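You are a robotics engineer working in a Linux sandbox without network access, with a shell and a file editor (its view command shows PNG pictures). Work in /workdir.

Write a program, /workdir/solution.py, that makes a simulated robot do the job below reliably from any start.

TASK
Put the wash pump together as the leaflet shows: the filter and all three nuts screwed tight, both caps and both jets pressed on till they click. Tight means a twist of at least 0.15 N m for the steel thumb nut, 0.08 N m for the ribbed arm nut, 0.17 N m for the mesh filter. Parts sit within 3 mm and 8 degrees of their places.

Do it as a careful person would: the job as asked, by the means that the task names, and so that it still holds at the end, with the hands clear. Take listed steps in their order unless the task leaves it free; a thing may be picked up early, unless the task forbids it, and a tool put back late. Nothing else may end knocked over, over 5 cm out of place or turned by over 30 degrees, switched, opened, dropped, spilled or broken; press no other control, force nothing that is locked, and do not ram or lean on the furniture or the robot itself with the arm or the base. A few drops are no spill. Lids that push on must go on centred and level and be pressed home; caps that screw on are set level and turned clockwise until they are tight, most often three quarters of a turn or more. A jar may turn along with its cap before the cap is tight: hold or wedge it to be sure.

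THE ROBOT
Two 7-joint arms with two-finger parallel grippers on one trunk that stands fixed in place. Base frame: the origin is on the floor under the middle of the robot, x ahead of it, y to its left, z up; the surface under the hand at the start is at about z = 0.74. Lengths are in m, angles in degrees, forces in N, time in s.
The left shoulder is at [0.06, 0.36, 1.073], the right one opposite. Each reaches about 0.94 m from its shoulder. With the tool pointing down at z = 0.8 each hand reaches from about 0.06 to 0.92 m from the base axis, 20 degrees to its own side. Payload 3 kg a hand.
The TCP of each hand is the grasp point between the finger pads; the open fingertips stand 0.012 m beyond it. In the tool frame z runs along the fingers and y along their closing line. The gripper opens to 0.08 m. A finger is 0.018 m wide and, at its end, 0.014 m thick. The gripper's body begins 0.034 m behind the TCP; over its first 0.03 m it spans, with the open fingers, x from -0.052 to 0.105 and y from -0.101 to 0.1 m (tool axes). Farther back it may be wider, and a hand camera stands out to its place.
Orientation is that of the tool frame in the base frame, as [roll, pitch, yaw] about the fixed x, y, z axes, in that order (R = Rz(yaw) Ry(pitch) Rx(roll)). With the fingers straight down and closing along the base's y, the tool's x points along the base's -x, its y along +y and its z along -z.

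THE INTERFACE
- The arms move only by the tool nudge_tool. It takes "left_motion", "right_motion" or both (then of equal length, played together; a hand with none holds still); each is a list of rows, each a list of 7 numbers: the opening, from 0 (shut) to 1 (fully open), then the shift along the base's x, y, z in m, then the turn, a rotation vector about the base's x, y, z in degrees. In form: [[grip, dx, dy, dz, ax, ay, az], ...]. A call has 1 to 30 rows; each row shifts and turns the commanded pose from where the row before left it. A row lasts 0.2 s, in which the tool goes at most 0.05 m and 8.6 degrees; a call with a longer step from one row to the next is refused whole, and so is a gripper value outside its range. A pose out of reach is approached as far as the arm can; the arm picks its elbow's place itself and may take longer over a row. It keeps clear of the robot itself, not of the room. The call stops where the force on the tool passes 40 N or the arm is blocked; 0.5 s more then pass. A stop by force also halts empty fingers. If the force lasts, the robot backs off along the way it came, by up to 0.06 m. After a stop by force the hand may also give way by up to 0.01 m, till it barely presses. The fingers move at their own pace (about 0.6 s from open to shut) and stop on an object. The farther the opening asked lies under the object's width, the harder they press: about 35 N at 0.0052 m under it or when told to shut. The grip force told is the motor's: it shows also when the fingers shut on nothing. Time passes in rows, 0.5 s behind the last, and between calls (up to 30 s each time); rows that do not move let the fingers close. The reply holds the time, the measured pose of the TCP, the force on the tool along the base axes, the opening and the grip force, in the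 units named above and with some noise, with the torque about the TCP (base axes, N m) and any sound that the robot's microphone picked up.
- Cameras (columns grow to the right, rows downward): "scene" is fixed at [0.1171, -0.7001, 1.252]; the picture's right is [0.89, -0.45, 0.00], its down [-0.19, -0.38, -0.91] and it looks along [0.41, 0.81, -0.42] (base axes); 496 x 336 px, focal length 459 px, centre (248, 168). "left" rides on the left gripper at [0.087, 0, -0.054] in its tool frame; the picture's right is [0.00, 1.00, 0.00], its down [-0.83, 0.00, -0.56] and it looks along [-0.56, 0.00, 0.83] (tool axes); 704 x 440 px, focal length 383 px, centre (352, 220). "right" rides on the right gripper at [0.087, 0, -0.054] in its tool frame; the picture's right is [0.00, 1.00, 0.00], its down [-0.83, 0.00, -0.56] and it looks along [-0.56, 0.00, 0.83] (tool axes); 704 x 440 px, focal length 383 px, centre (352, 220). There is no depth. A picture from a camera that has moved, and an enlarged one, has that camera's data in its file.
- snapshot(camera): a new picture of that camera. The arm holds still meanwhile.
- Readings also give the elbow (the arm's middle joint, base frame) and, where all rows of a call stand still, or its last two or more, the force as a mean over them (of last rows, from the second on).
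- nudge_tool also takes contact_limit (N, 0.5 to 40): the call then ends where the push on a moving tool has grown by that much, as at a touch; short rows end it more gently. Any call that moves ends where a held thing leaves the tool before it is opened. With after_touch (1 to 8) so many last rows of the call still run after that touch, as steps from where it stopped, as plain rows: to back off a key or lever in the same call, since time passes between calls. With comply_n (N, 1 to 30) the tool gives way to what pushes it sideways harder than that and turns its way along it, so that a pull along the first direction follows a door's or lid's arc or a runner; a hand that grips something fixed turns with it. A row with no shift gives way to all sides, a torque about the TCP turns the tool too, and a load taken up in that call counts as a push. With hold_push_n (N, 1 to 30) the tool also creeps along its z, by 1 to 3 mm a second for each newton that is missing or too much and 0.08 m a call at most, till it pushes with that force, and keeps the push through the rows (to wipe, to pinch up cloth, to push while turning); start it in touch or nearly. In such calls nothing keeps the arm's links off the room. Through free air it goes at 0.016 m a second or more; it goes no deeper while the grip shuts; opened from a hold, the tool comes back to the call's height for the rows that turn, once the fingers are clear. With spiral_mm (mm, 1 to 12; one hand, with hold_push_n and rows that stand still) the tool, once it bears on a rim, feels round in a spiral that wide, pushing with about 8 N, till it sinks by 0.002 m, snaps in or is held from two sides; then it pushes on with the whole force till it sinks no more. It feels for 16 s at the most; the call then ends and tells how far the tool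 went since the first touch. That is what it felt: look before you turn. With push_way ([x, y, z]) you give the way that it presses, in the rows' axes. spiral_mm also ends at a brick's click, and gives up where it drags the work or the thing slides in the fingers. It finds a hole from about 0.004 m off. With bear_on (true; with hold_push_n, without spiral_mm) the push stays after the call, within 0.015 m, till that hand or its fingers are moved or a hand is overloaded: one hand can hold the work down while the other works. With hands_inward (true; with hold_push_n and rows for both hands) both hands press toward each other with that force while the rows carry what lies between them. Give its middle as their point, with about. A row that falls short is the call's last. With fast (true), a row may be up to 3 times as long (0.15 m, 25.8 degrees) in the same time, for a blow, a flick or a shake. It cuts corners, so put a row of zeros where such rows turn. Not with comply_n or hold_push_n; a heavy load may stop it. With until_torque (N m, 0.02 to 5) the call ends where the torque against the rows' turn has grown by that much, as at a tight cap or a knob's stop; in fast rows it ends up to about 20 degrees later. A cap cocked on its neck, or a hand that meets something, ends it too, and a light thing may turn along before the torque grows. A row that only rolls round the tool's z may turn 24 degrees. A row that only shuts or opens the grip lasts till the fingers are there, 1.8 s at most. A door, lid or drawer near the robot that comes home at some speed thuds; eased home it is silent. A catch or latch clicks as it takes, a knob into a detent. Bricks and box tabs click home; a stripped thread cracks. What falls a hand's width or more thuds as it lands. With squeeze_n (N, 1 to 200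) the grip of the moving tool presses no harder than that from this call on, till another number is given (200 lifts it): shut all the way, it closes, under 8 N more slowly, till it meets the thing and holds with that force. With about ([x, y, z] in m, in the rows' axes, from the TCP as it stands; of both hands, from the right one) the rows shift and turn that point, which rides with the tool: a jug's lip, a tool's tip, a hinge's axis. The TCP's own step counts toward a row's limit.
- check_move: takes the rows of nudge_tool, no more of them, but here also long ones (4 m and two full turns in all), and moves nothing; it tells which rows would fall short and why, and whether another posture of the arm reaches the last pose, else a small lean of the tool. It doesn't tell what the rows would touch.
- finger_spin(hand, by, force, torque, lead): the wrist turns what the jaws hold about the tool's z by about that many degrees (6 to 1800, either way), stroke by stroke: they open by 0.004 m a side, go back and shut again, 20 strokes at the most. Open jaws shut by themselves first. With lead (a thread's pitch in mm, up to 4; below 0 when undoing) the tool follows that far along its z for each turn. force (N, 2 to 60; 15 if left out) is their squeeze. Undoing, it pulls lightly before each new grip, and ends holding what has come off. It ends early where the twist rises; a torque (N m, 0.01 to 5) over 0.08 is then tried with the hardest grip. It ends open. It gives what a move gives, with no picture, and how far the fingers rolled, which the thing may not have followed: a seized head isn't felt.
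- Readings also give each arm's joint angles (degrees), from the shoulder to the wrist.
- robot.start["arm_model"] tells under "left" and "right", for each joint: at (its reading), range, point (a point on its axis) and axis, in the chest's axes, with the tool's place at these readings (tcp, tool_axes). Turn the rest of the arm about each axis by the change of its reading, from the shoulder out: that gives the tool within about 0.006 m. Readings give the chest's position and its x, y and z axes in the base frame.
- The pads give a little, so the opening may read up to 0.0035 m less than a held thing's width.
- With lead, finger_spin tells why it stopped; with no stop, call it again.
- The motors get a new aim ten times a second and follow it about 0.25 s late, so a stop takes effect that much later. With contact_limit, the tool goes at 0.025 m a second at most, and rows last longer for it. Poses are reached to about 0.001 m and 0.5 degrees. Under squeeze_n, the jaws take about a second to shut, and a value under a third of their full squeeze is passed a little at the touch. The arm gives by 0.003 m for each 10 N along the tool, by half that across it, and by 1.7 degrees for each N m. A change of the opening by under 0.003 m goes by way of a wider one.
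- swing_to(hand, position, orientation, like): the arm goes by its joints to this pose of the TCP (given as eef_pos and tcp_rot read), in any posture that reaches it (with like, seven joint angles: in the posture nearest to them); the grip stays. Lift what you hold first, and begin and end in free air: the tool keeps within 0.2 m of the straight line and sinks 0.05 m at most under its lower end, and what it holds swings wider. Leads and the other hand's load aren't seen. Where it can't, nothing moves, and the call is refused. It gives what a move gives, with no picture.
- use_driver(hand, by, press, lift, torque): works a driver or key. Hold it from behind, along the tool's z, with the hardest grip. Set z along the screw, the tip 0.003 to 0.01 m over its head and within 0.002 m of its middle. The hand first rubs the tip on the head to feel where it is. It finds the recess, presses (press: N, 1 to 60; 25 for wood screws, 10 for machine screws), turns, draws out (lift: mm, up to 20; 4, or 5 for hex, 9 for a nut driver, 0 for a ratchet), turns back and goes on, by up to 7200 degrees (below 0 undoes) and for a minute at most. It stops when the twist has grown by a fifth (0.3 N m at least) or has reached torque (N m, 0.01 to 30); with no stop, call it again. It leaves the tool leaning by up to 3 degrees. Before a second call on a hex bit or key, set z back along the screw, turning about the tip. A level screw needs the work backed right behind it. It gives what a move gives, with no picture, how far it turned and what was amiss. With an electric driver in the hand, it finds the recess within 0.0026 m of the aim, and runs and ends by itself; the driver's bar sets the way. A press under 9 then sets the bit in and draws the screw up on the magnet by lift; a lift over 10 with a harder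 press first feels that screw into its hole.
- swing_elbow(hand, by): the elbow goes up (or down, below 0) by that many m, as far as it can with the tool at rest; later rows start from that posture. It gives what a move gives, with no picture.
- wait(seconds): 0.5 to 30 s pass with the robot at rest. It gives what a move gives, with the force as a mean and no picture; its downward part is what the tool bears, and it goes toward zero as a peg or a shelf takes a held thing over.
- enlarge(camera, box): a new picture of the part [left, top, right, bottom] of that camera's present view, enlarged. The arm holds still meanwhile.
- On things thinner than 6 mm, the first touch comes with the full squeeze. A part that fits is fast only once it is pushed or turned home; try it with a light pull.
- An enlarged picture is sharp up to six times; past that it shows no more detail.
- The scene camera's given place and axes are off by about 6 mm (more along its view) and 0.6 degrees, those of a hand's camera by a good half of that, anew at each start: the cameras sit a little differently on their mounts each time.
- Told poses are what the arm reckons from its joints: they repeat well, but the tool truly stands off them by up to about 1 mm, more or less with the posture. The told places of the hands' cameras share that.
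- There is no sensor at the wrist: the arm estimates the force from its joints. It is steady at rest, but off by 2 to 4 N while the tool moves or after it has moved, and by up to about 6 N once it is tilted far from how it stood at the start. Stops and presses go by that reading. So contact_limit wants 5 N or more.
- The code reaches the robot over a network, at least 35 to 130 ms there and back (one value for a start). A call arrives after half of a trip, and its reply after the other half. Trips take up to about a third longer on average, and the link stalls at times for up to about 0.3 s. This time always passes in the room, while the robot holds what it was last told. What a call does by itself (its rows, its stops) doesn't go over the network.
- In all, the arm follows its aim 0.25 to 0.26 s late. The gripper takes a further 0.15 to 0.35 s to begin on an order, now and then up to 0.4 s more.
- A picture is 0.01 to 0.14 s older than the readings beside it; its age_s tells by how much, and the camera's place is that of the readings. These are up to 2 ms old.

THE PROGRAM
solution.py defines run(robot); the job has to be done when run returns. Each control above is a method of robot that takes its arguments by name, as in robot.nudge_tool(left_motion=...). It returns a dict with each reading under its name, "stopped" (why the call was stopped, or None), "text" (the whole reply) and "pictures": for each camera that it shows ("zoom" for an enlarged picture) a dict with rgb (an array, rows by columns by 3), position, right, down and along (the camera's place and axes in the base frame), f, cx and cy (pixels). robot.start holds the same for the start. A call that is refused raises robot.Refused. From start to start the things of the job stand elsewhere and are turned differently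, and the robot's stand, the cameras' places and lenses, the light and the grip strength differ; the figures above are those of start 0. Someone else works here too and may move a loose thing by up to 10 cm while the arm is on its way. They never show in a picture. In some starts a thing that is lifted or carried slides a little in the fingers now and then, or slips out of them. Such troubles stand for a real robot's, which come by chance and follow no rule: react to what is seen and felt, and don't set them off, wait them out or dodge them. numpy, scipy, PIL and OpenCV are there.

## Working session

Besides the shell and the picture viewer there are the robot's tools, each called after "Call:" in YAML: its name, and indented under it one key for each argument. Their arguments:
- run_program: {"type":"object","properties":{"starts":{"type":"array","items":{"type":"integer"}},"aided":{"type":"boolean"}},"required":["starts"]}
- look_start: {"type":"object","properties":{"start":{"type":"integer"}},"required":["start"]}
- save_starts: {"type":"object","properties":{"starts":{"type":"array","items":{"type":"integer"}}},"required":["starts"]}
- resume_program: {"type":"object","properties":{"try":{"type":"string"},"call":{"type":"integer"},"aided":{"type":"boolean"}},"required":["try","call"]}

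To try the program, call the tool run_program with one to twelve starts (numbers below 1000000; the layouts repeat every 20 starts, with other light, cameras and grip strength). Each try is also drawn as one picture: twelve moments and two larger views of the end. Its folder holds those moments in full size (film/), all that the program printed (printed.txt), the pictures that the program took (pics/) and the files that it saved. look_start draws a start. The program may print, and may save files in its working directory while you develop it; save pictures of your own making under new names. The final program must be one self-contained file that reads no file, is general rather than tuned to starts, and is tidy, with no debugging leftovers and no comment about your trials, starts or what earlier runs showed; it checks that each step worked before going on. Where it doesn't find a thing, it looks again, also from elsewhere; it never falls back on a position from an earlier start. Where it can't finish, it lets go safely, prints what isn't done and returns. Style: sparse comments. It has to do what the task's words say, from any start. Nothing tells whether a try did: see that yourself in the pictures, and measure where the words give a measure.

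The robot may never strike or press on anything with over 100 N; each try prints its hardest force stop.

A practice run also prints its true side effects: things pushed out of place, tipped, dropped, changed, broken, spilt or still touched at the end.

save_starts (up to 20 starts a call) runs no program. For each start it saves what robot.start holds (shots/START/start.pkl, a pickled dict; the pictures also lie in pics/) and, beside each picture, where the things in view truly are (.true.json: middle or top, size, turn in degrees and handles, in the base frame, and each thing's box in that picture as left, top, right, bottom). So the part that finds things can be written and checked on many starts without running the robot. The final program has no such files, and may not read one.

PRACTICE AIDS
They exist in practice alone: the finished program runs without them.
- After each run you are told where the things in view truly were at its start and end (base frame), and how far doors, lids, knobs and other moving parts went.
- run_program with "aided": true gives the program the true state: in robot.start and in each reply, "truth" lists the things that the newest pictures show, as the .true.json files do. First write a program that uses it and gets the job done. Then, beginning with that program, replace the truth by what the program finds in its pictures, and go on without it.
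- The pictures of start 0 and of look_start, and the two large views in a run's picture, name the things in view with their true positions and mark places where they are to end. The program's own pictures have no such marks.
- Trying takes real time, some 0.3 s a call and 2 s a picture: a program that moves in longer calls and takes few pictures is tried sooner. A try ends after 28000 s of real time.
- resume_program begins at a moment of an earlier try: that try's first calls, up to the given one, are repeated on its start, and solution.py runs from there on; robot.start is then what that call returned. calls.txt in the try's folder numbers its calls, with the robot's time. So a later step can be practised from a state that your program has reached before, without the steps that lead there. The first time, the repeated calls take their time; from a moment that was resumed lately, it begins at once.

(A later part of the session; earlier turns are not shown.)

Call:
run_program:
  starts: [1012,1013,1014,1015,1016,1017,1018,1019,1020,1021,1022,1023]
  aided: false

```text
start 1012: the program ran to its end; ended at 896 s after 547 calls; force stops 0; side effects: none; picture: runs/040_start1012/film.png
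truly, at the start (base frame, m): pump housing middle [0.534, -0.056, 0.764], turned -94.0 degrees; shaft seal middle [0.341, 0.138, 0.744], turned 165.0 degrees; pump impeller middle [0.326, -0.025, 0.75], turned 112.0 degrees; pump cover middle [0.555, 0.149, 0.778], turned 42.0 degrees; thrust ring middle [0.353, 0.048, 0.745], turned -176.0 degrees; spare spray arm middle [0.341, 0.244, 0.749], turned -171.0 degrees; drain valve middle [0.666, 0.023, 0.757], turned -19.0 degrees; coarse strainer middle [0.553, -0.244, 0.759], turned 37.0 degrees; impeller cap middle [0.28, 0.109, 0.745], turned 133.0 degrees; steel thumb nut middle [0.399, -0.032, 0.749], turned 46.0 degrees; steel thumb nut middle [0.373, -0.154, 0.749], turned 102.0 degrees; ribbed arm nut middle [0.282, -0.113, 0.748], turned 173.0 degrees; spray jet middle [0.359, -0.09, 0.746], turned 126.0 degrees; spray jet middle [0.641, -0.292, 0.746], turned 125.0 degrees; valve cap middle [0.663, -0.166, 0.752], turned 55.0 degrees; mesh filter middle [0.346, -0.246, 0.763], turned 139.0 degrees
truly, at the end (base frame, m): pump housing middle [0.534, -0.057, 0.764], turned -102.0 degrees; pump cover middle [0.532, -0.021, 0.808], turned 78.0 degrees; spare spray arm middle [0.532, -0.022, 0.828], turned 77.0 degrees; coarse strainer middle [0.49, -0.104, 0.795], turned 49.0 degrees; steel thumb nut middle [0.485, -0.011, 0.783], turned 139.0 degrees; steel thumb nut middle [0.578, -0.031, 0.783], turned 9.0 degrees; ribbed arm nut middle [0.532, -0.021, 0.844], turned 78.0 degrees; spray jet middle [0.514, -0.102, 0.837], turned 90.0 degrees; spray jet middle [0.55, 0.058, 0.837], turned -1.0 degrees; valve cap middle [0.552, -0.125, 0.782], turned 70.0 degrees; mesh filter middle [0.489, -0.104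, 0.773], turned 33.0 degrees; red cartridge middle [0.42, 0.31, 0.763], turned -90.0 degrees; acrylic knob middle [0.505, 0.34, 0.751], turned -90.0 degrees; soap pump middle [0.62, -0.545, 0.808], turned -90.0 degrees; chrome bell middle [0.59, 0.355, 0.757], turned -90.0 degrees; blue button middle [0.355, 0.31, 0.747], turned -90.0 degrees
The pump is put together.

start 1013: the program ran to its end; ended at 892 s after 555 calls; force stops 0; side effects: none; picture: runs/040_start1013/film.png
truly, at the start (base frame, m): pump housing middle [0.525, 0.05, 0.764], turned -90.0 degrees; shaft seal middle [0.323, 0.218, 0.744], turned -124.0 degrees; pump impeller middle [0.392, 0.271, 0.75], turned -81.0 degrees; pump cover middle [0.507, 0.29, 0.778], turned -132.0 degrees; thrust ring middle [0.296, 0.266, 0.745], turned -89.0 degrees; spare spray arm middle [0.328, 0.095, 0.749], turned -167.0 degrees; drain valve middle [0.563, 0.191, 0.757], turned -115.0 degrees; coarse strainer middle [0.569, -0.123, 0.759], turned -153.0 degrees; impeller cap middle [0.627, 0.11, 0.745], turned 69.0 degrees; steel thumb nut middle [0.373, -0.104, 0.749], turned 49.0 degrees; steel thumb nut middle [0.65, -0.073, 0.749], turned 43.0 degrees; ribbed arm nut middle [0.332, -0.158, 0.748], turned 109.0 degrees; spray jet middle [0.326, -0.076, 0.746], turned -69.0 degrees; spray jet middle [0.327, -0.029, 0.746], turned 118.0 degrees; valve cap middle [0.647, 0.063, 0.752], turned -127.0 degrees; mesh filter middle [0.485, -0.17, 0.763], turned -176.0 degrees
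truly, at the end (base frame, m): pump housing middle [0.528, 0.05, 0.764], turned -98.0 degrees; pump cover middle [0.522, 0.085, 0.808], turned -98.0 degrees; thrust ring middle [0.522, 0.086, 0.815], turned -121.0 degrees; spare spray arm middle [0.522, 0.086, 0.828], turned -96.0 degrees; coarse strainer middle [0.487, -0.001, 0.795], turned -141.0 degrees; steel thumb nut middle [0.57, 0.079, 0.783], turned 143.0 degrees; steel thumb nut middle [0.475, 0.092, 0.783], turned -110.0 degrees; ribbed arm nut middle [0.522, 0.085, 0.844], turned 56.0 degrees; spray jet middle [0.513, 0.004, 0.837], turned -72.0 degrees; spray jet middle [0.531, 0.167, 0.837], turned 120.0 degrees; valve cap middle [0.551, -0.016, 0.782], turned 146.0 degrees; mesh filter middle [0.487, 0.0, 0.773], turned 77.0 degrees; soap pump middle [0.62, -0.445, 0.808], turned -90.0 degrees; red cartridge middle [0.42, 0.41, 0.763], turned -90.0 degrees; acrylic knob middle [0.505, 0.44, 0.751], turned -90.0 degrees; blue button middle [0.355, 0.41, 0.747], turned -90.0 degrees
jet: the jet is not where it was
The pump is put together.

start 1014: the program ran to its end; ended at 855 s after 539 calls; force stops 0; side effects: none; picture: runs/040_start1014/film.png
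truly, at the start (base frame, m): pump housing middle [0.553, -0.033, 0.764], turned 153.0 degrees; shaft seal middle [0.364, 0.039, 0.744], turned 124.0 degrees; pump impeller middle [0.42, 0.252, 0.75], turned -97.0 degrees; pump cover middle [0.605, 0.21, 0.778], turned -49.0 degrees; thrust ring middle [0.491, 0.163, 0.745], turned 82.0 degrees; spare spray arm middle [0.288, 0.171, 0.749], turned -92.0 degrees; drain valve middle [0.734, -0.224, 0.757], turned -51.0 degrees; coarse strainer middle [0.594, -0.258, 0.759], turned 86.0 degrees; impeller cap middle [0.339, 0.1, 0.745], turned 81.0 degrees; steel thumb nut middle [0.629, -0.195, 0.749], turned -82.0 degrees; steel thumb nut middle [0.566, -0.187, 0.749], turned -32.0 degrees; ribbed arm nut middle [0.369, 0.177, 0.748], turned -15.0 degrees; spray jet middle [0.46, -0.199, 0.746], turned 71.0 degrees; spray jet middle [0.289, -0.061, 0.746], turned 161.0 degrees; valve cap middle [0.393, -0.16, 0.752], turned 65.0 degrees; mesh filter middle [0.307, -0.222, 0.763], turned 84.0 degrees
truly, at the end (base frame, m): pump housing middle [0.551, -0.032, 0.764], turned 148.0 degrees; pump cover middle [0.586, -0.042, 0.808], turned -32.0 degrees; thrust ring middle [0.586, -0.042, 0.815], turned 78.0 degrees; spare spray arm middle [0.586, -0.041, 0.828], turned -32.0 degrees; coarse strainer middle [0.522, 0.025, 0.795], turned -137.0 degrees; steel thumb nut middle [0.612, -0.001, 0.783], turned -87.0 degrees; steel thumb nut middle [0.561, -0.083, 0.783], turned -64.0 degrees; ribbed arm nut middle [0.586, -0.042, 0.844], turned -106.0 degrees; spray jet middle [0.656, -0.084, 0.837], turned 151.0 degrees; spray jet middle [0.516, 0.001, 0.837], turned -146.0 degrees; valve cap middle [0.482, -0.027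, 0.782], turned 97.0 degrees; mesh filter middle [0.523, 0.026, 0.773], turned 29.0 degrees; soap pump middle [0.62, -0.495, 0.808], turned -90.0 degrees; wash pump leaflet middle [0.803, 0.046, 0.873], turned -87.0 degrees; wooden pump holder middle [0.62, -0.495, 0.763], turned -90.0 degrees; chrome bell middle [0.59, 0.405, 0.757], turned -90.0 degrees
The pump is put together.

start 1015: the program ran to its end; ended at 992 s after 603 calls; force stops 0; side effects: none; picture: runs/040_start1015/film.png
truly, at the start (base frame, m): pump housing middle [0.551, -0.075, 0.764], turned -77.0 degrees; shaft seal middle [0.647, 0.228, 0.744], turned -23.0 degrees; pump impeller middle [0.349, 0.045, 0.75], turned 21.0 degrees; pump cover middle [0.433, 0.206, 0.778], turned -171.0 degrees; thrust ring middle [0.323, 0.121, 0.745], turned -3.0 degrees; spare spray arm middle [0.425, -0.05, 0.749], turned -90.0 degrees; drain valve middle [0.523, 0.138, 0.757], turned -36.0 degrees; coarse strainer middle [0.717, -0.281, 0.759], turned 26.0 degrees; impeller cap middle [0.51, 0.076, 0.745], turned 163.0 degrees; steel thumb nut middle [0.363, -0.249, 0.749], turned -133.0 degrees; steel thumb nut middle [0.36, -0.046, 0.749], turned 116.0 degrees; ribbed arm nut middle [0.48, -0.24, 0.748], turned -80.0 degrees; spray jet middle [0.524, -0.318, 0.746], turned -106.0 degrees; spray jet middle [0.352, -0.147, 0.746], turned 127.0 degrees; valve cap middle [0.691, -0.101, 0.752], turned -69.0 degrees; mesh filter middle [0.596, -0.273, 0.763], turned 176.0 degrees
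truly, at the end (base frame, m): pump housing middle [0.553, -0.072, 0.764], turned -81.0 degrees; pump cover middle [0.538, -0.039, 0.808], turned 99.0 degrees; thrust ring middle [0.538, -0.039, 0.815], turned 3.0 degrees; spare spray arm middle [0.538, -0.039, 0.828], turned -81.0 degrees; coarse strainer middle [0.529, -0.132, 0.795], turned 42.0 degrees; steel thumb nut middle [0.585, -0.032, 0.783], turned 157.0 degrees; steel thumb nut middle [0.49, -0.047, 0.783], turned 46.0 degrees; ribbed arm nut middle [0.538, -0.039, 0.844], turned -162.0 degrees; spray jet middle [0.551, -0.12, 0.837], turned 83.0 degrees; spray jet middle [0.524, 0.042, 0.837], turned 151.0 degrees; valve cap middle [0.594, -0.128, 0.782], turned -41.0 degrees; mesh filter middle [0.528, -0.132, 0.773], turned 80.0 degrees; chrome bell middle [0.64, 0.355, 0.757], turned -90.0 degrees; acrylic knob middle [0.555, 0.34, 0.751], turned -90.0 degrees; red cartridge middle [0.47, 0.31, 0.763], turned -90.0 degrees; wash pump leaflet middle [0.88, 0.018, 0.873], turned -99.0 degrees
thumb nut: the thumb nut is not where it was
The pump is put together.

start 1016: the program ran to its end; ended at 902 s after 543 calls; force stops 0; side effects: none; picture: runs/040_start1016/film.png
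truly, at the start (base frame, m): pump housing middle [0.532, 0.0, 0.764], turned -91.0 degrees; shaft seal middle [0.316, 0.29, 0.744], turned 35.0 degrees; pump impeller middle [0.496, 0.276, 0.75], turned -155.0 degrees; pump cover middle [0.533, 0.167, 0.778], turned 81.0 degrees; thrust ring middle [0.394, 0.244, 0.745], turned 178.0 degrees; spare spray arm middle [0.492, -0.221, 0.749], turned 82.0 degrees; drain valve middle [0.603, -0.135, 0.757], turned -77.0 degrees; coarse strainer middle [0.612, -0.213, 0.759], turned -11.0 degrees; impeller cap middle [0.356, -0.153, 0.745], turned -140.0 degrees; steel thumb nut middle [0.375, 0.096, 0.749], turned 5.0 degrees; steel thumb nut middle [0.425, -0.105, 0.749], turned 161.0 degrees; ribbed arm nut middle [0.28, 0.049, 0.748], turned 173.0 degrees; spray jet middle [0.351, 0.013, 0.746], turned -66.0 degrees; spray jet middle [0.408, -0.053, 0.746], turned -15.0 degrees; valve cap middle [0.399, 0.014, 0.752], turned 19.0 degrees; mesh filter middle [0.294, -0.192, 0.763], turned 25.0 degrees
truly, at the end (base frame, m): pump housing middle [0.531, -0.001, 0.764], turned -98.0 degrees; pump cover middle [0.526, 0.035, 0.808], turned 82.0 degrees; thrust ring middle [0.526, 0.035, 0.815], turned 143.0 degrees; spare spray arm middle [0.526, 0.036, 0.828], turned 82.0 degrees; coarse strainer middle [0.491, -0.051, 0.795], turned 8.0 degrees; steel thumb nut middle [0.573, 0.029, 0.783], turned 81.0 degrees; steel thumb nut middle [0.478, 0.042, 0.783], turned -101.0 degrees; ribbed arm nut middle [0.526, 0.035, 0.844], turned 112.0 degrees; spray jet middle [0.537, 0.117, 0.837], turned -71.0 degrees; spray jet middle [0.515, -0.046, 0.837], turned 33.0 degrees; valve cap middle [0.554, -0.067, 0.782],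 turned 10.0 degrees; mesh filter middle [0.49, -0.051, 0.773], turned -102.0 degrees; chrome bell middle [0.59, 0.405, 0.757], turned -90.0 degrees; wash pump leaflet middle [0.819, 0.036, 0.873], turned -87.0 degrees; acrylic knob middle [0.505, 0.39, 0.751], turned -90.0 degrees; soap pump middle [0.62, -0.495, 0.808], turned -90.0 degrees
The pump is put together.

start 1017: the program ran to its end; ended at 997 s after 586 calls; force stops 0; side effects: none; picture: runs/040_start1017/film.png
truly, at the start (base frame, m): pump housing middle [0.487, 0.029, 0.764], turned -88.0 degrees; shaft seal middle [0.507, 0.296, 0.744], turned -175.0 degrees; pump impeller middle [0.355, 0.19, 0.75], turned 165.0 degrees; pump cover middle [0.601, 0.245, 0.778], turned -64.0 degrees; thrust ring middle [0.602, 0.113, 0.745], turned 151.0 degrees; spare spray arm middle [0.371, 0.011, 0.749], turned -91.0 degrees; drain valve middle [0.686, 0.14, 0.757], turned 179.0 degrees; coarse strainer middle [0.623, -0.105, 0.759], turned 96.0 degrees; impeller cap middle [0.285, 0.103, 0.745], turned 103.0 degrees; steel thumb nut middle [0.263, -0.209, 0.749], turned -32.0 degrees; steel thumb nut middle [0.584, -0.204, 0.749], turned 106.0 degrees; ribbed arm nut middle [0.747, -0.126, 0.748], turned 28.0 degrees; spray jet middle [0.322, -0.142, 0.746], turned -54.0 degrees; spray jet middle [0.48, -0.223, 0.746], turned -57.0 degrees; valve cap middle [0.613, -0.001, 0.752], turned 57.0 degrees; mesh filter middle [0.502, -0.136, 0.763], turned 113.0 degrees
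truly, at the end (base frame, m): pump housing middle [0.484, 0.025, 0.764], turned -94.0 degrees; pump cover middle [0.477, 0.06, 0.808], turned -94.0 degrees; spare spray arm middle [0.477, 0.061, 0.828], turned -95.0 degrees; coarse strainer middle [0.448, -0.028, 0.795], turned 110.0 degrees; steel thumb nut middle [0.525, 0.057, 0.783], turned 72.0 degrees; steel thumb nut middle [0.429, 0.064, 0.783], turned -4.0 degrees; ribbed arm nut middle [0.477, 0.06, 0.844], turned 4.0 degrees; spray jet middle [0.485, 0.143, 0.837], turned -41.0 degrees; spray jet middle [0.47, -0.021, 0.837], turned -63.0 degrees; valve cap middle [0.512, -0.04, 0.782], turned 24.0 degrees; mesh filter middle [0.447, -0.028, 0.773], turned 0.0 degrees; soap pump middle [0.62, -0.445, 0.808], turned -90.0 degrees; wash pump leaflet middle [0.819, 0.141, 0.873], turned -86.0 degrees; wooden pump holder middle [0.62, -0.445, 0.763], turned -90.0 degrees; amber soap bottle middle [0.705, -0.49, 0.791], turned -90.0 degrees; chrome bell middle [0.59, 0.455, 0.757], turned -90.0 degrees
thumb nut: the thumb nut is not where it was
The pump is put together.

start 1018: the program ran to its end; ended at 953 s after 576 calls; force stops 0; side effects: none; picture: runs/040_start1018/film.png
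truly, at the start (base frame, m): pump housing middle [0.577, -0.016, 0.764], turned -87.0 degrees; shaft seal middle [0.369, -0.093, 0.744], turned 61.0 degrees; pump impeller middle [0.386, 0.154, 0.75], turned -66.0 degrees; pump cover middle [0.617, 0.24, 0.778], turned 123.0 degrees; thrust ring middle [0.382, 0.041, 0.745], turned -36.0 degrees; spare spray arm middle [0.447, -0.005, 0.749], turned -84.0 degrees; drain valve middle [0.71, -0.163, 0.757], turned 169.0 degrees; coarse strainer middle [0.656, -0.164, 0.759], turned -103.0 degrees; impeller cap middle [0.61, 0.119, 0.745], turned -41.0 degrees; steel thumb nut middle [0.306, -0.021, 0.749], turned 96.0 degrees; steel thumb nut middle [0.44, -0.241, 0.749], turned -14.0 degrees; ribbed arm nut middle [0.491, -0.186, 0.748], turned -137.0 degrees; spray jet middle [0.36, -0.047, 0.746], turned 130.0 degrees; spray jet middle [0.344, -0.24, 0.746], turned -27.0 degrees; valve cap middle [0.677, -0.257, 0.752], turned 43.0 degrees; mesh filter middle [0.702, -0.082, 0.763], turned 94.0 degrees
truly, at the end (base frame, m): pump housing middle [0.57, -0.013, 0.764], turned -108.0 degrees; pump cover middle [0.572, 0.023, 0.808], turned 72.0 degrees; thrust ring middle [0.571, 0.024, 0.815], turned -48.0 degrees; spare spray arm middle [0.572, 0.024, 0.828], turned -106.0 degrees; coarse strainer middle [0.521, -0.055, 0.795], turned -103.0 degrees; steel thumb nut middle [0.617, 0.009, 0.783], turned 174.0 degrees; steel thumb nut middle [0.526, 0.038, 0.783], turned -113.0 degrees; ribbed arm nut middle [0.572, 0.023, 0.844], turned 142.0 degrees; spray jet middle [0.594, 0.102, 0.837], turned 122.0 degrees; spray jet middle [0.549, -0.055, 0.837], turned -23.0 degrees; valve cap middle [0.581, -0.082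, 0.782], turned 148.0 degrees; mesh filter middle [0.521, -0.055, 0.773], turned 4.0 degrees; acrylic knob middle [0.555, 0.39, 0.751], turned -90.0 degrees; chrome bell middle [0.64, 0.405, 0.757], turned -90.0 degrees; red cartridge middle [0.47, 0.36, 0.763], turned -90.0 degrees; soap pump middle [0.67, -0.495, 0.808], turned -90.0 degrees
The pump is put together.

start 1019: the program ran to its end; ended at 919 s after 578 calls; force stops 0; side effects: none; picture: runs/040_start1019/film.png
truly, at the start (base frame, m): pump housing middle [0.499, -0.006, 0.764], turned -83.0 degrees; shaft seal middle [0.332, 0.277, 0.744], turned -36.0 degrees; pump impeller middle [0.29, 0.032, 0.75], turned 91.0 degrees; pump cover middle [0.361, 0.187, 0.778], turned -63.0 degrees; thrust ring middle [0.492, 0.179, 0.745], turned -180.0 degrees; spare spray arm middle [0.375, 0.0, 0.749], turned -90.0 degrees; drain valve middle [0.631, 0.146, 0.757], turned -96.0 degrees; coarse strainer middle [0.666, -0.204, 0.759], turned -84.0 degrees; impeller cap middle [0.308, -0.028, 0.745], turned -85.0 degrees; steel thumb nut middle [0.663, -0.131, 0.749], turned 1.0 degrees; steel thumb nut middle [0.419, -0.236, 0.749], turned -5.0 degrees; ribbed arm nut middle [0.338, -0.155, 0.748], turned 31.0 degrees; spray jet middle [0.357, -0.213, 0.746], turned -43.0 degrees; spray jet middle [0.388, -0.166, 0.746], turned 144.0 degrees; valve cap middle [0.644, -0.01, 0.752], turned -130.0 degrees; mesh filter middle [0.298, -0.083, 0.763], turned 8.0 degrees
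truly, at the end (base frame, m): pump housing middle [0.494, -0.008, 0.764], turned -93.0 degrees; pump cover middle [0.486, 0.027, 0.808], turned -93.0 degrees; thrust ring middle [0.486, 0.028, 0.815], turned 155.0 degrees; spare spray arm middle [0.486, 0.028, 0.828], turned -93.0 degrees; coarse strainer middle [0.457, -0.061, 0.795], turned -69.0 degrees; steel thumb nut middle [0.438, 0.03, 0.783], turned 118.0 degrees; steel thumb nut middle [0.534, 0.025, 0.783], turned 99.0 degrees; ribbed arm nut middle [0.486, 0.027, 0.844], turned -78.0 degrees; spray jet middle [0.482, -0.054, 0.837], turned -28.0 degrees; spray jet middle [0.49, 0.11, 0.837], turned 143.0 degrees; valve cap middle [0.522, -0.072, 0.782], turned -159.0 degrees; mesh filter middle [0.456, -0.061, 0.773], turned -126.0 degrees; soap pump middle [0.62, -0.495, 0.808], turned -90.0 degrees; acrylic knob middle [0.505, 0.39, 0.751], turned -90.0 degrees; chrome bell middle [0.59, 0.405, 0.757], turned -90.0 degrees; wash pump leaflet middle [0.819, 0.113, 0.873], turned -81.0 degrees
The pump is put together.

start 1020: the program ran to its end; ended at 816 s after 461 calls; force stops 0; side effects: none; picture: runs/040_start1020/film.png
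truly, at the start (base frame, m): pump housing middle [0.512, 0.053, 0.764], turned -87.0 degrees; shaft seal middle [0.574, 0.256, 0.744], turned 44.0 degrees; pump impeller middle [0.638, 0.229, 0.75], turned -102.0 degrees; pump cover middle [0.446, 0.29, 0.778], turned -16.0 degrees; thrust ring middle [0.64, 0.317, 0.745], turned 58.0 degrees; spare spray arm middle [0.34, 0.072, 0.749], turned -59.0 degrees; drain valve middle [0.549, 0.181, 0.757], turned 37.0 degrees; coarse strainer middle [0.4, -0.098, 0.759], turned 111.0 degrees; impeller cap middle [0.528, 0.229, 0.745], turned -134.0 degrees; steel thumb nut middle [0.671, -0.217, 0.749], turned -160.0 degrees; steel thumb nut middle [0.624, -0.064, 0.749], turned -11.0 degrees; ribbed arm nut middle [0.402, -0.18, 0.748], turned 88.0 degrees; spray jet middle [0.341, -0.16, 0.746], turned 159.0 degrees; spray jet middle [0.3, -0.062, 0.746], turned -144.0 degrees; valve cap middle [0.631, 0.095, 0.752], turned -177.0 degrees; mesh filter middle [0.491, -0.111, 0.763], turned -57.0 degrees
truly, at the end (base frame, m): pump housing middle [0.511, 0.053, 0.764], turned -87.0 degrees; pump cover middle [0.499, 0.088, 0.808], turned -87.0 degrees; thrust ring middle [0.64, 0.317, 0.745], turned 58.0 degrees; spare spray arm middle [0.34, 0.072, 0.749], turned -59.0 degrees; coarse strainer middle [0.4, -0.098, 0.759], turned 111.0 degrees; steel thumb nut middle [0.451, 0.085, 0.783], turned 110.0 degrees; steel thumb nut middle [0.547, 0.09, 0.783], turned -80.0 degrees; ribbed arm nut middle [0.402, -0.18, 0.748], turned 88.0 degrees; spray jet middle [0.341, -0.16, 0.746], turned 159.0 degrees; spray jet middle [0.3, -0.062, 0.746], turned -144.0 degrees; valve cap middle [0.545, -0.007, 0.782], turned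 110.0 degrees; mesh filter middle [0.457, -0.027, 0.793], turned 7.0 degrees; chrome bell middle [0.59, 0.455, 0.757], turned -90.0 degrees; acrylic knob middle [0.505, 0.44, 0.751], turned -90.0 degrees; soap pump middle [0.62, -0.445, 0.808], turned -90.0 degrees; red cartridge middle [0.42, 0.41, 0.763], turned -90.0 degrees
filter: it left the fingers
filter: the filter is not on the pump
filter: no filter is to be seen
filter: no filter is to be seen
filter: no filter is to be seen
filter: no filter is to be seen
filter: no filter is to be seen
filter: no filter is to be seen
filter: no filter is to be seen
FAIL filter l over -0.5 call 458 t801 real 1568
Not done: filter, strainer, thrust ring, spray arm, arm nut, jet, jet

start 1021: the program ran to its end; ended at 914 s after 550 calls; force stops 0; side effects: none; picture: runs/040_start1021/film.png
truly, at the start (base frame, m): pump housing middle [0.566, -0.104, 0.764], turned -78.0 degrees; shaft seal middle [0.418, 0.201, 0.744], turned -108.0 degrees; pump impeller middle [0.475, 0.063, 0.75], turned -22.0 degrees; pump cover middle [0.553, 0.182, 0.778], turned 138.0 degrees; thrust ring middle [0.331, -0.284, 0.745], turned 134.0 degrees; spare spray arm middle [0.289, 0.182, 0.749], turned -99.0 degrees; drain valve middle [0.614, -0.239, 0.757], turned 147.0 degrees; coarse strainer middle [0.48, -0.321, 0.759], turned 125.0 degrees; impeller cap middle [0.354, -0.034, 0.745], turned -98.0 degrees; steel thumb nut middle [0.409, -0.257, 0.749], turned -118.0 degrees; steel thumb nut middle [0.418, -0.05, 0.749], turned 36.0 degrees; ribbed arm nut middle [0.383, 0.036, 0.748], turned 106.0 degrees; spray jet middle [0.276, -0.183, 0.746], turned 153.0 degrees; spray jet middle [0.576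, -0.286, 0.746], turned 123.0 degrees; valve cap middle [0.366, -0.186, 0.752], turned 50.0 degrees; mesh filter middle [0.614, 0.05, 0.763], turned 90.0 degrees
truly, at the end (base frame, m): pump housing middle [0.564, -0.106, 0.764], turned -78.0 degrees; pump cover middle [0.547, -0.073, 0.808], turned 102.0 degrees; thrust ring middle [0.547, -0.073, 0.815], turned 175.0 degrees; spare spray arm middle [0.547, -0.072, 0.828], turned -77.0 degrees; coarse strainer middle [0.542, -0.166, 0.795], turned 142.0 degrees; steel thumb nut middle [0.594, -0.064, 0.783], turned -172.0 degrees; steel thumb nut middle [0.5, -0.083, 0.783], turned 131.0 degrees; ribbed arm nut middle [0.547, -0.073, 0.844], turned -14.0 degrees; spray jet middle [0.529, 0.008, 0.837], turned -169.0 degrees; spray jet middle [0.566, -0.152, 0.837], turned 173.0 degrees; valve cap middle [0.608, -0.16, 0.782], turned 40.0 degrees; mesh filter middle [0.542, -0.166, 0.773], turned -4.0 degrees; soap pump middle [0.62, -0.595, 0.808], turned -90.0 degrees; wooden pump holder middle [0.62, -0.595, 0.763], turned -90.0 degrees; acrylic knob middle [0.505, 0.29, 0.751], turned -90.0 degrees; wash pump leaflet middle [0.778, -0.023, 0.873], turned -91.0 degrees
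  tight False -
The pump is put together.

start 1022: the program ran to its end; ended at 944 s after 585 calls; force stops 0; side effects: none; picture: runs/040_start1022/film.png
truly, at the start (base frame, m): pump housing middle [0.636, 0.07, 0.764], turned -90.0 degrees; shaft seal middle [0.507, 0.058, 0.744], turned -136.0 degrees; pump impeller middle [0.605, 0.386, 0.75], turned -115.0 degrees; pump cover middle [0.606, 0.263, 0.778], turned 88.0 degrees; thrust ring middle [0.365, 0.325, 0.745], turned 73.0 degrees; spare spray arm middle [0.385, 0.181, 0.749], turned -78.0 degrees; drain valve middle [0.761, 0.001, 0.757], turned 148.0 degrees; coarse strainer middle [0.368, 0.028, 0.759], turned -49.0 degrees; impeller cap middle [0.51, 0.23, 0.745], turned 108.0 degrees; steel thumb nut middle [0.39, -0.074, 0.749], turned -52.0 degrees; steel thumb nut middle [0.672, -0.144, 0.749], turned -166.0 degrees; ribbed arm nut middle [0.572, -0.149, 0.748], turned 36.0 degrees; spray jet middle [0.515, -0.023, 0.746], turned 107.0 degrees; spray jet middle [0.759, 0.17, 0.746], turned 67.0 degrees; valve cap middle [0.577, -0.061, 0.752], turned -175.0 degrees; mesh filter middle [0.707, -0.077, 0.763], turned 60.0 degrees
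truly, at the end (base frame, m): pump housing middle [0.635, 0.07, 0.764], turned -96.0 degrees; pump cover middle [0.629, 0.106, 0.808], turned 84.0 degrees; thrust ring middle [0.629, 0.106, 0.815], turned 30.0 degrees; spare spray arm middle [0.629, 0.106, 0.828], turned -95.0 degrees; coarse strainer middle [0.597, 0.018, 0.795], turned -23.0 degrees; steel thumb nut middle [0.676, 0.101, 0.783], turned 48.0 degrees; steel thumb nut middle [0.581, 0.11, 0.783], turned 78.0 degrees; ribbed arm nut middle [0.629, 0.106, 0.844], turned -15.0 degrees; spray jet middle [0.637, 0.187, 0.837], turned 30.0 degrees; spray jet middle [0.622, 0.024, 0.837], turned -54.0 degrees; valve cap middle [0.661, 0.005, 0.782], turned 157.0 degrees; mesh filter middle [0.596, 0.018, 0.773], turned 100.0 degrees; soap pump middle [0.72, -0.395, 0.808], turned -90.0 degrees; red cartridge middle [0.52, 0.46, 0.763], turned -90.0 degrees; acrylic knob middle [0.605, 0.49, 0.751], turned -90.0 degrees; chrome bell middle [0.69, 0.505, 0.757], turned -90.0 degrees
filter: the filter is not where it was
The pump is put together.

start 1023: the program ran to its end; ended at 882 s after 545 calls; force stops 0; side effects: none; picture: runs/040_start1023/film.png
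truly, at the start (base frame, m): pump housing middle [0.525, 0.0, 0.764], turned -90.0 degrees; shaft seal middle [0.509, 0.313, 0.744], turned -74.0 degrees; pump impeller middle [0.328, -0.19, 0.75], turned -1.0 degrees; pump cover middle [0.451, 0.155, 0.778], turned 85.0 degrees; thrust ring middle [0.341, 0.137, 0.745], turned -110.0 degrees; spare spray arm middle [0.378, 0.0, 0.749], turned -89.0 degrees; drain valve middle [0.435, -0.13, 0.757], turned 158.0 degrees; coarse strainer middle [0.603, -0.152, 0.759], turned 153.0 degrees; impeller cap middle [0.443, 0.266, 0.745], turned 20.0 degrees; steel thumb nut middle [0.27, -0.095, 0.749], turned -176.0 degrees; steel thumb nut middle [0.392, -0.24, 0.749], turned -29.0 degrees; ribbed arm nut middle [0.338, 0.193, 0.748], turned 92.0 degrees; spray jet middle [0.264, -0.149, 0.746], turned -28.0 degrees; spray jet middle [0.314, 0.054, 0.746], turned 10.0 degrees; valve cap middle [0.617, 0.261, 0.752], turned 4.0 degrees; mesh filter middle [0.494, -0.219, 0.763], turned 8.0 degrees
truly, at the end (base frame, m): pump housing middle [0.521, -0.001, 0.764], turned -98.0 degrees; pump cover middle [0.516, 0.036, 0.808], turned 82.0 degrees; thrust ring middle [0.517, 0.036, 0.815], turned -119.0 degrees; spare spray arm middle [0.516, 0.036, 0.828], turned -98.0 degrees; coarse strainer middle [0.481, -0.051, 0.795], turned 163.0 degrees; steel thumb nut middle [0.564, 0.029, 0.783], turned 79.0 degrees; steel thumb nut middle [0.468, 0.042, 0.783], turned -168.0 degrees; ribbed arm nut middle [0.516, 0.036, 0.844], turned -2.0 degrees; spray jet middle [0.505, -0.045, 0.837], turned -38.0 degrees; spray jet middle [0.528, 0.117, 0.837], turned 9.0 degrees; valve cap middle [0.545, -0.066, 0.782], turned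 -79.0 degrees; mesh filter middle [0.48, -0.051, 0.773], turned -111.0 degrees; soap pump middle [0.62, -0.495, 0.808], turned -90.0 degrees; wash pump leaflet middle [0.826, -0.015, 0.873], turned -73.0 degrees; wooden pump holder middle [0.62, -0.495, 0.763], turned -90.0 degrees; pump collar middle [0.545, -0.55, 0.748], turned -90.0 degrees
The pump is put together.
```

```bash
cd /workdir && ls && wc -l src/*.py && cat build.sh
```

```text
__pycache__
build.sh
dev
devlib.py
mk.sh
mont.py
pics
runs
shots
solution.py
src
src_bak_0155
start0
truthlib.py
  312 src/a_geom.py
  176 src/b_view.py
  152 src/c_hand.py
  123 src/d_find.py
  108 src/e_plan.py
  747 src/f_job.py
 1618 total
#!/bin/bash
# ./build.sh        final program;  ./build.sh dev [extra.py ...]   with logs
cd /workdir
if [ "$1" = dev ]; then shift; cat src/*.py dev/hooks.py dev/log.py "$@" > solution.py; else cat src/*.py > solution.py; fi
python3 -c "import ast;ast.parse(open('solution.py').read())" && wc -l solution.py
```

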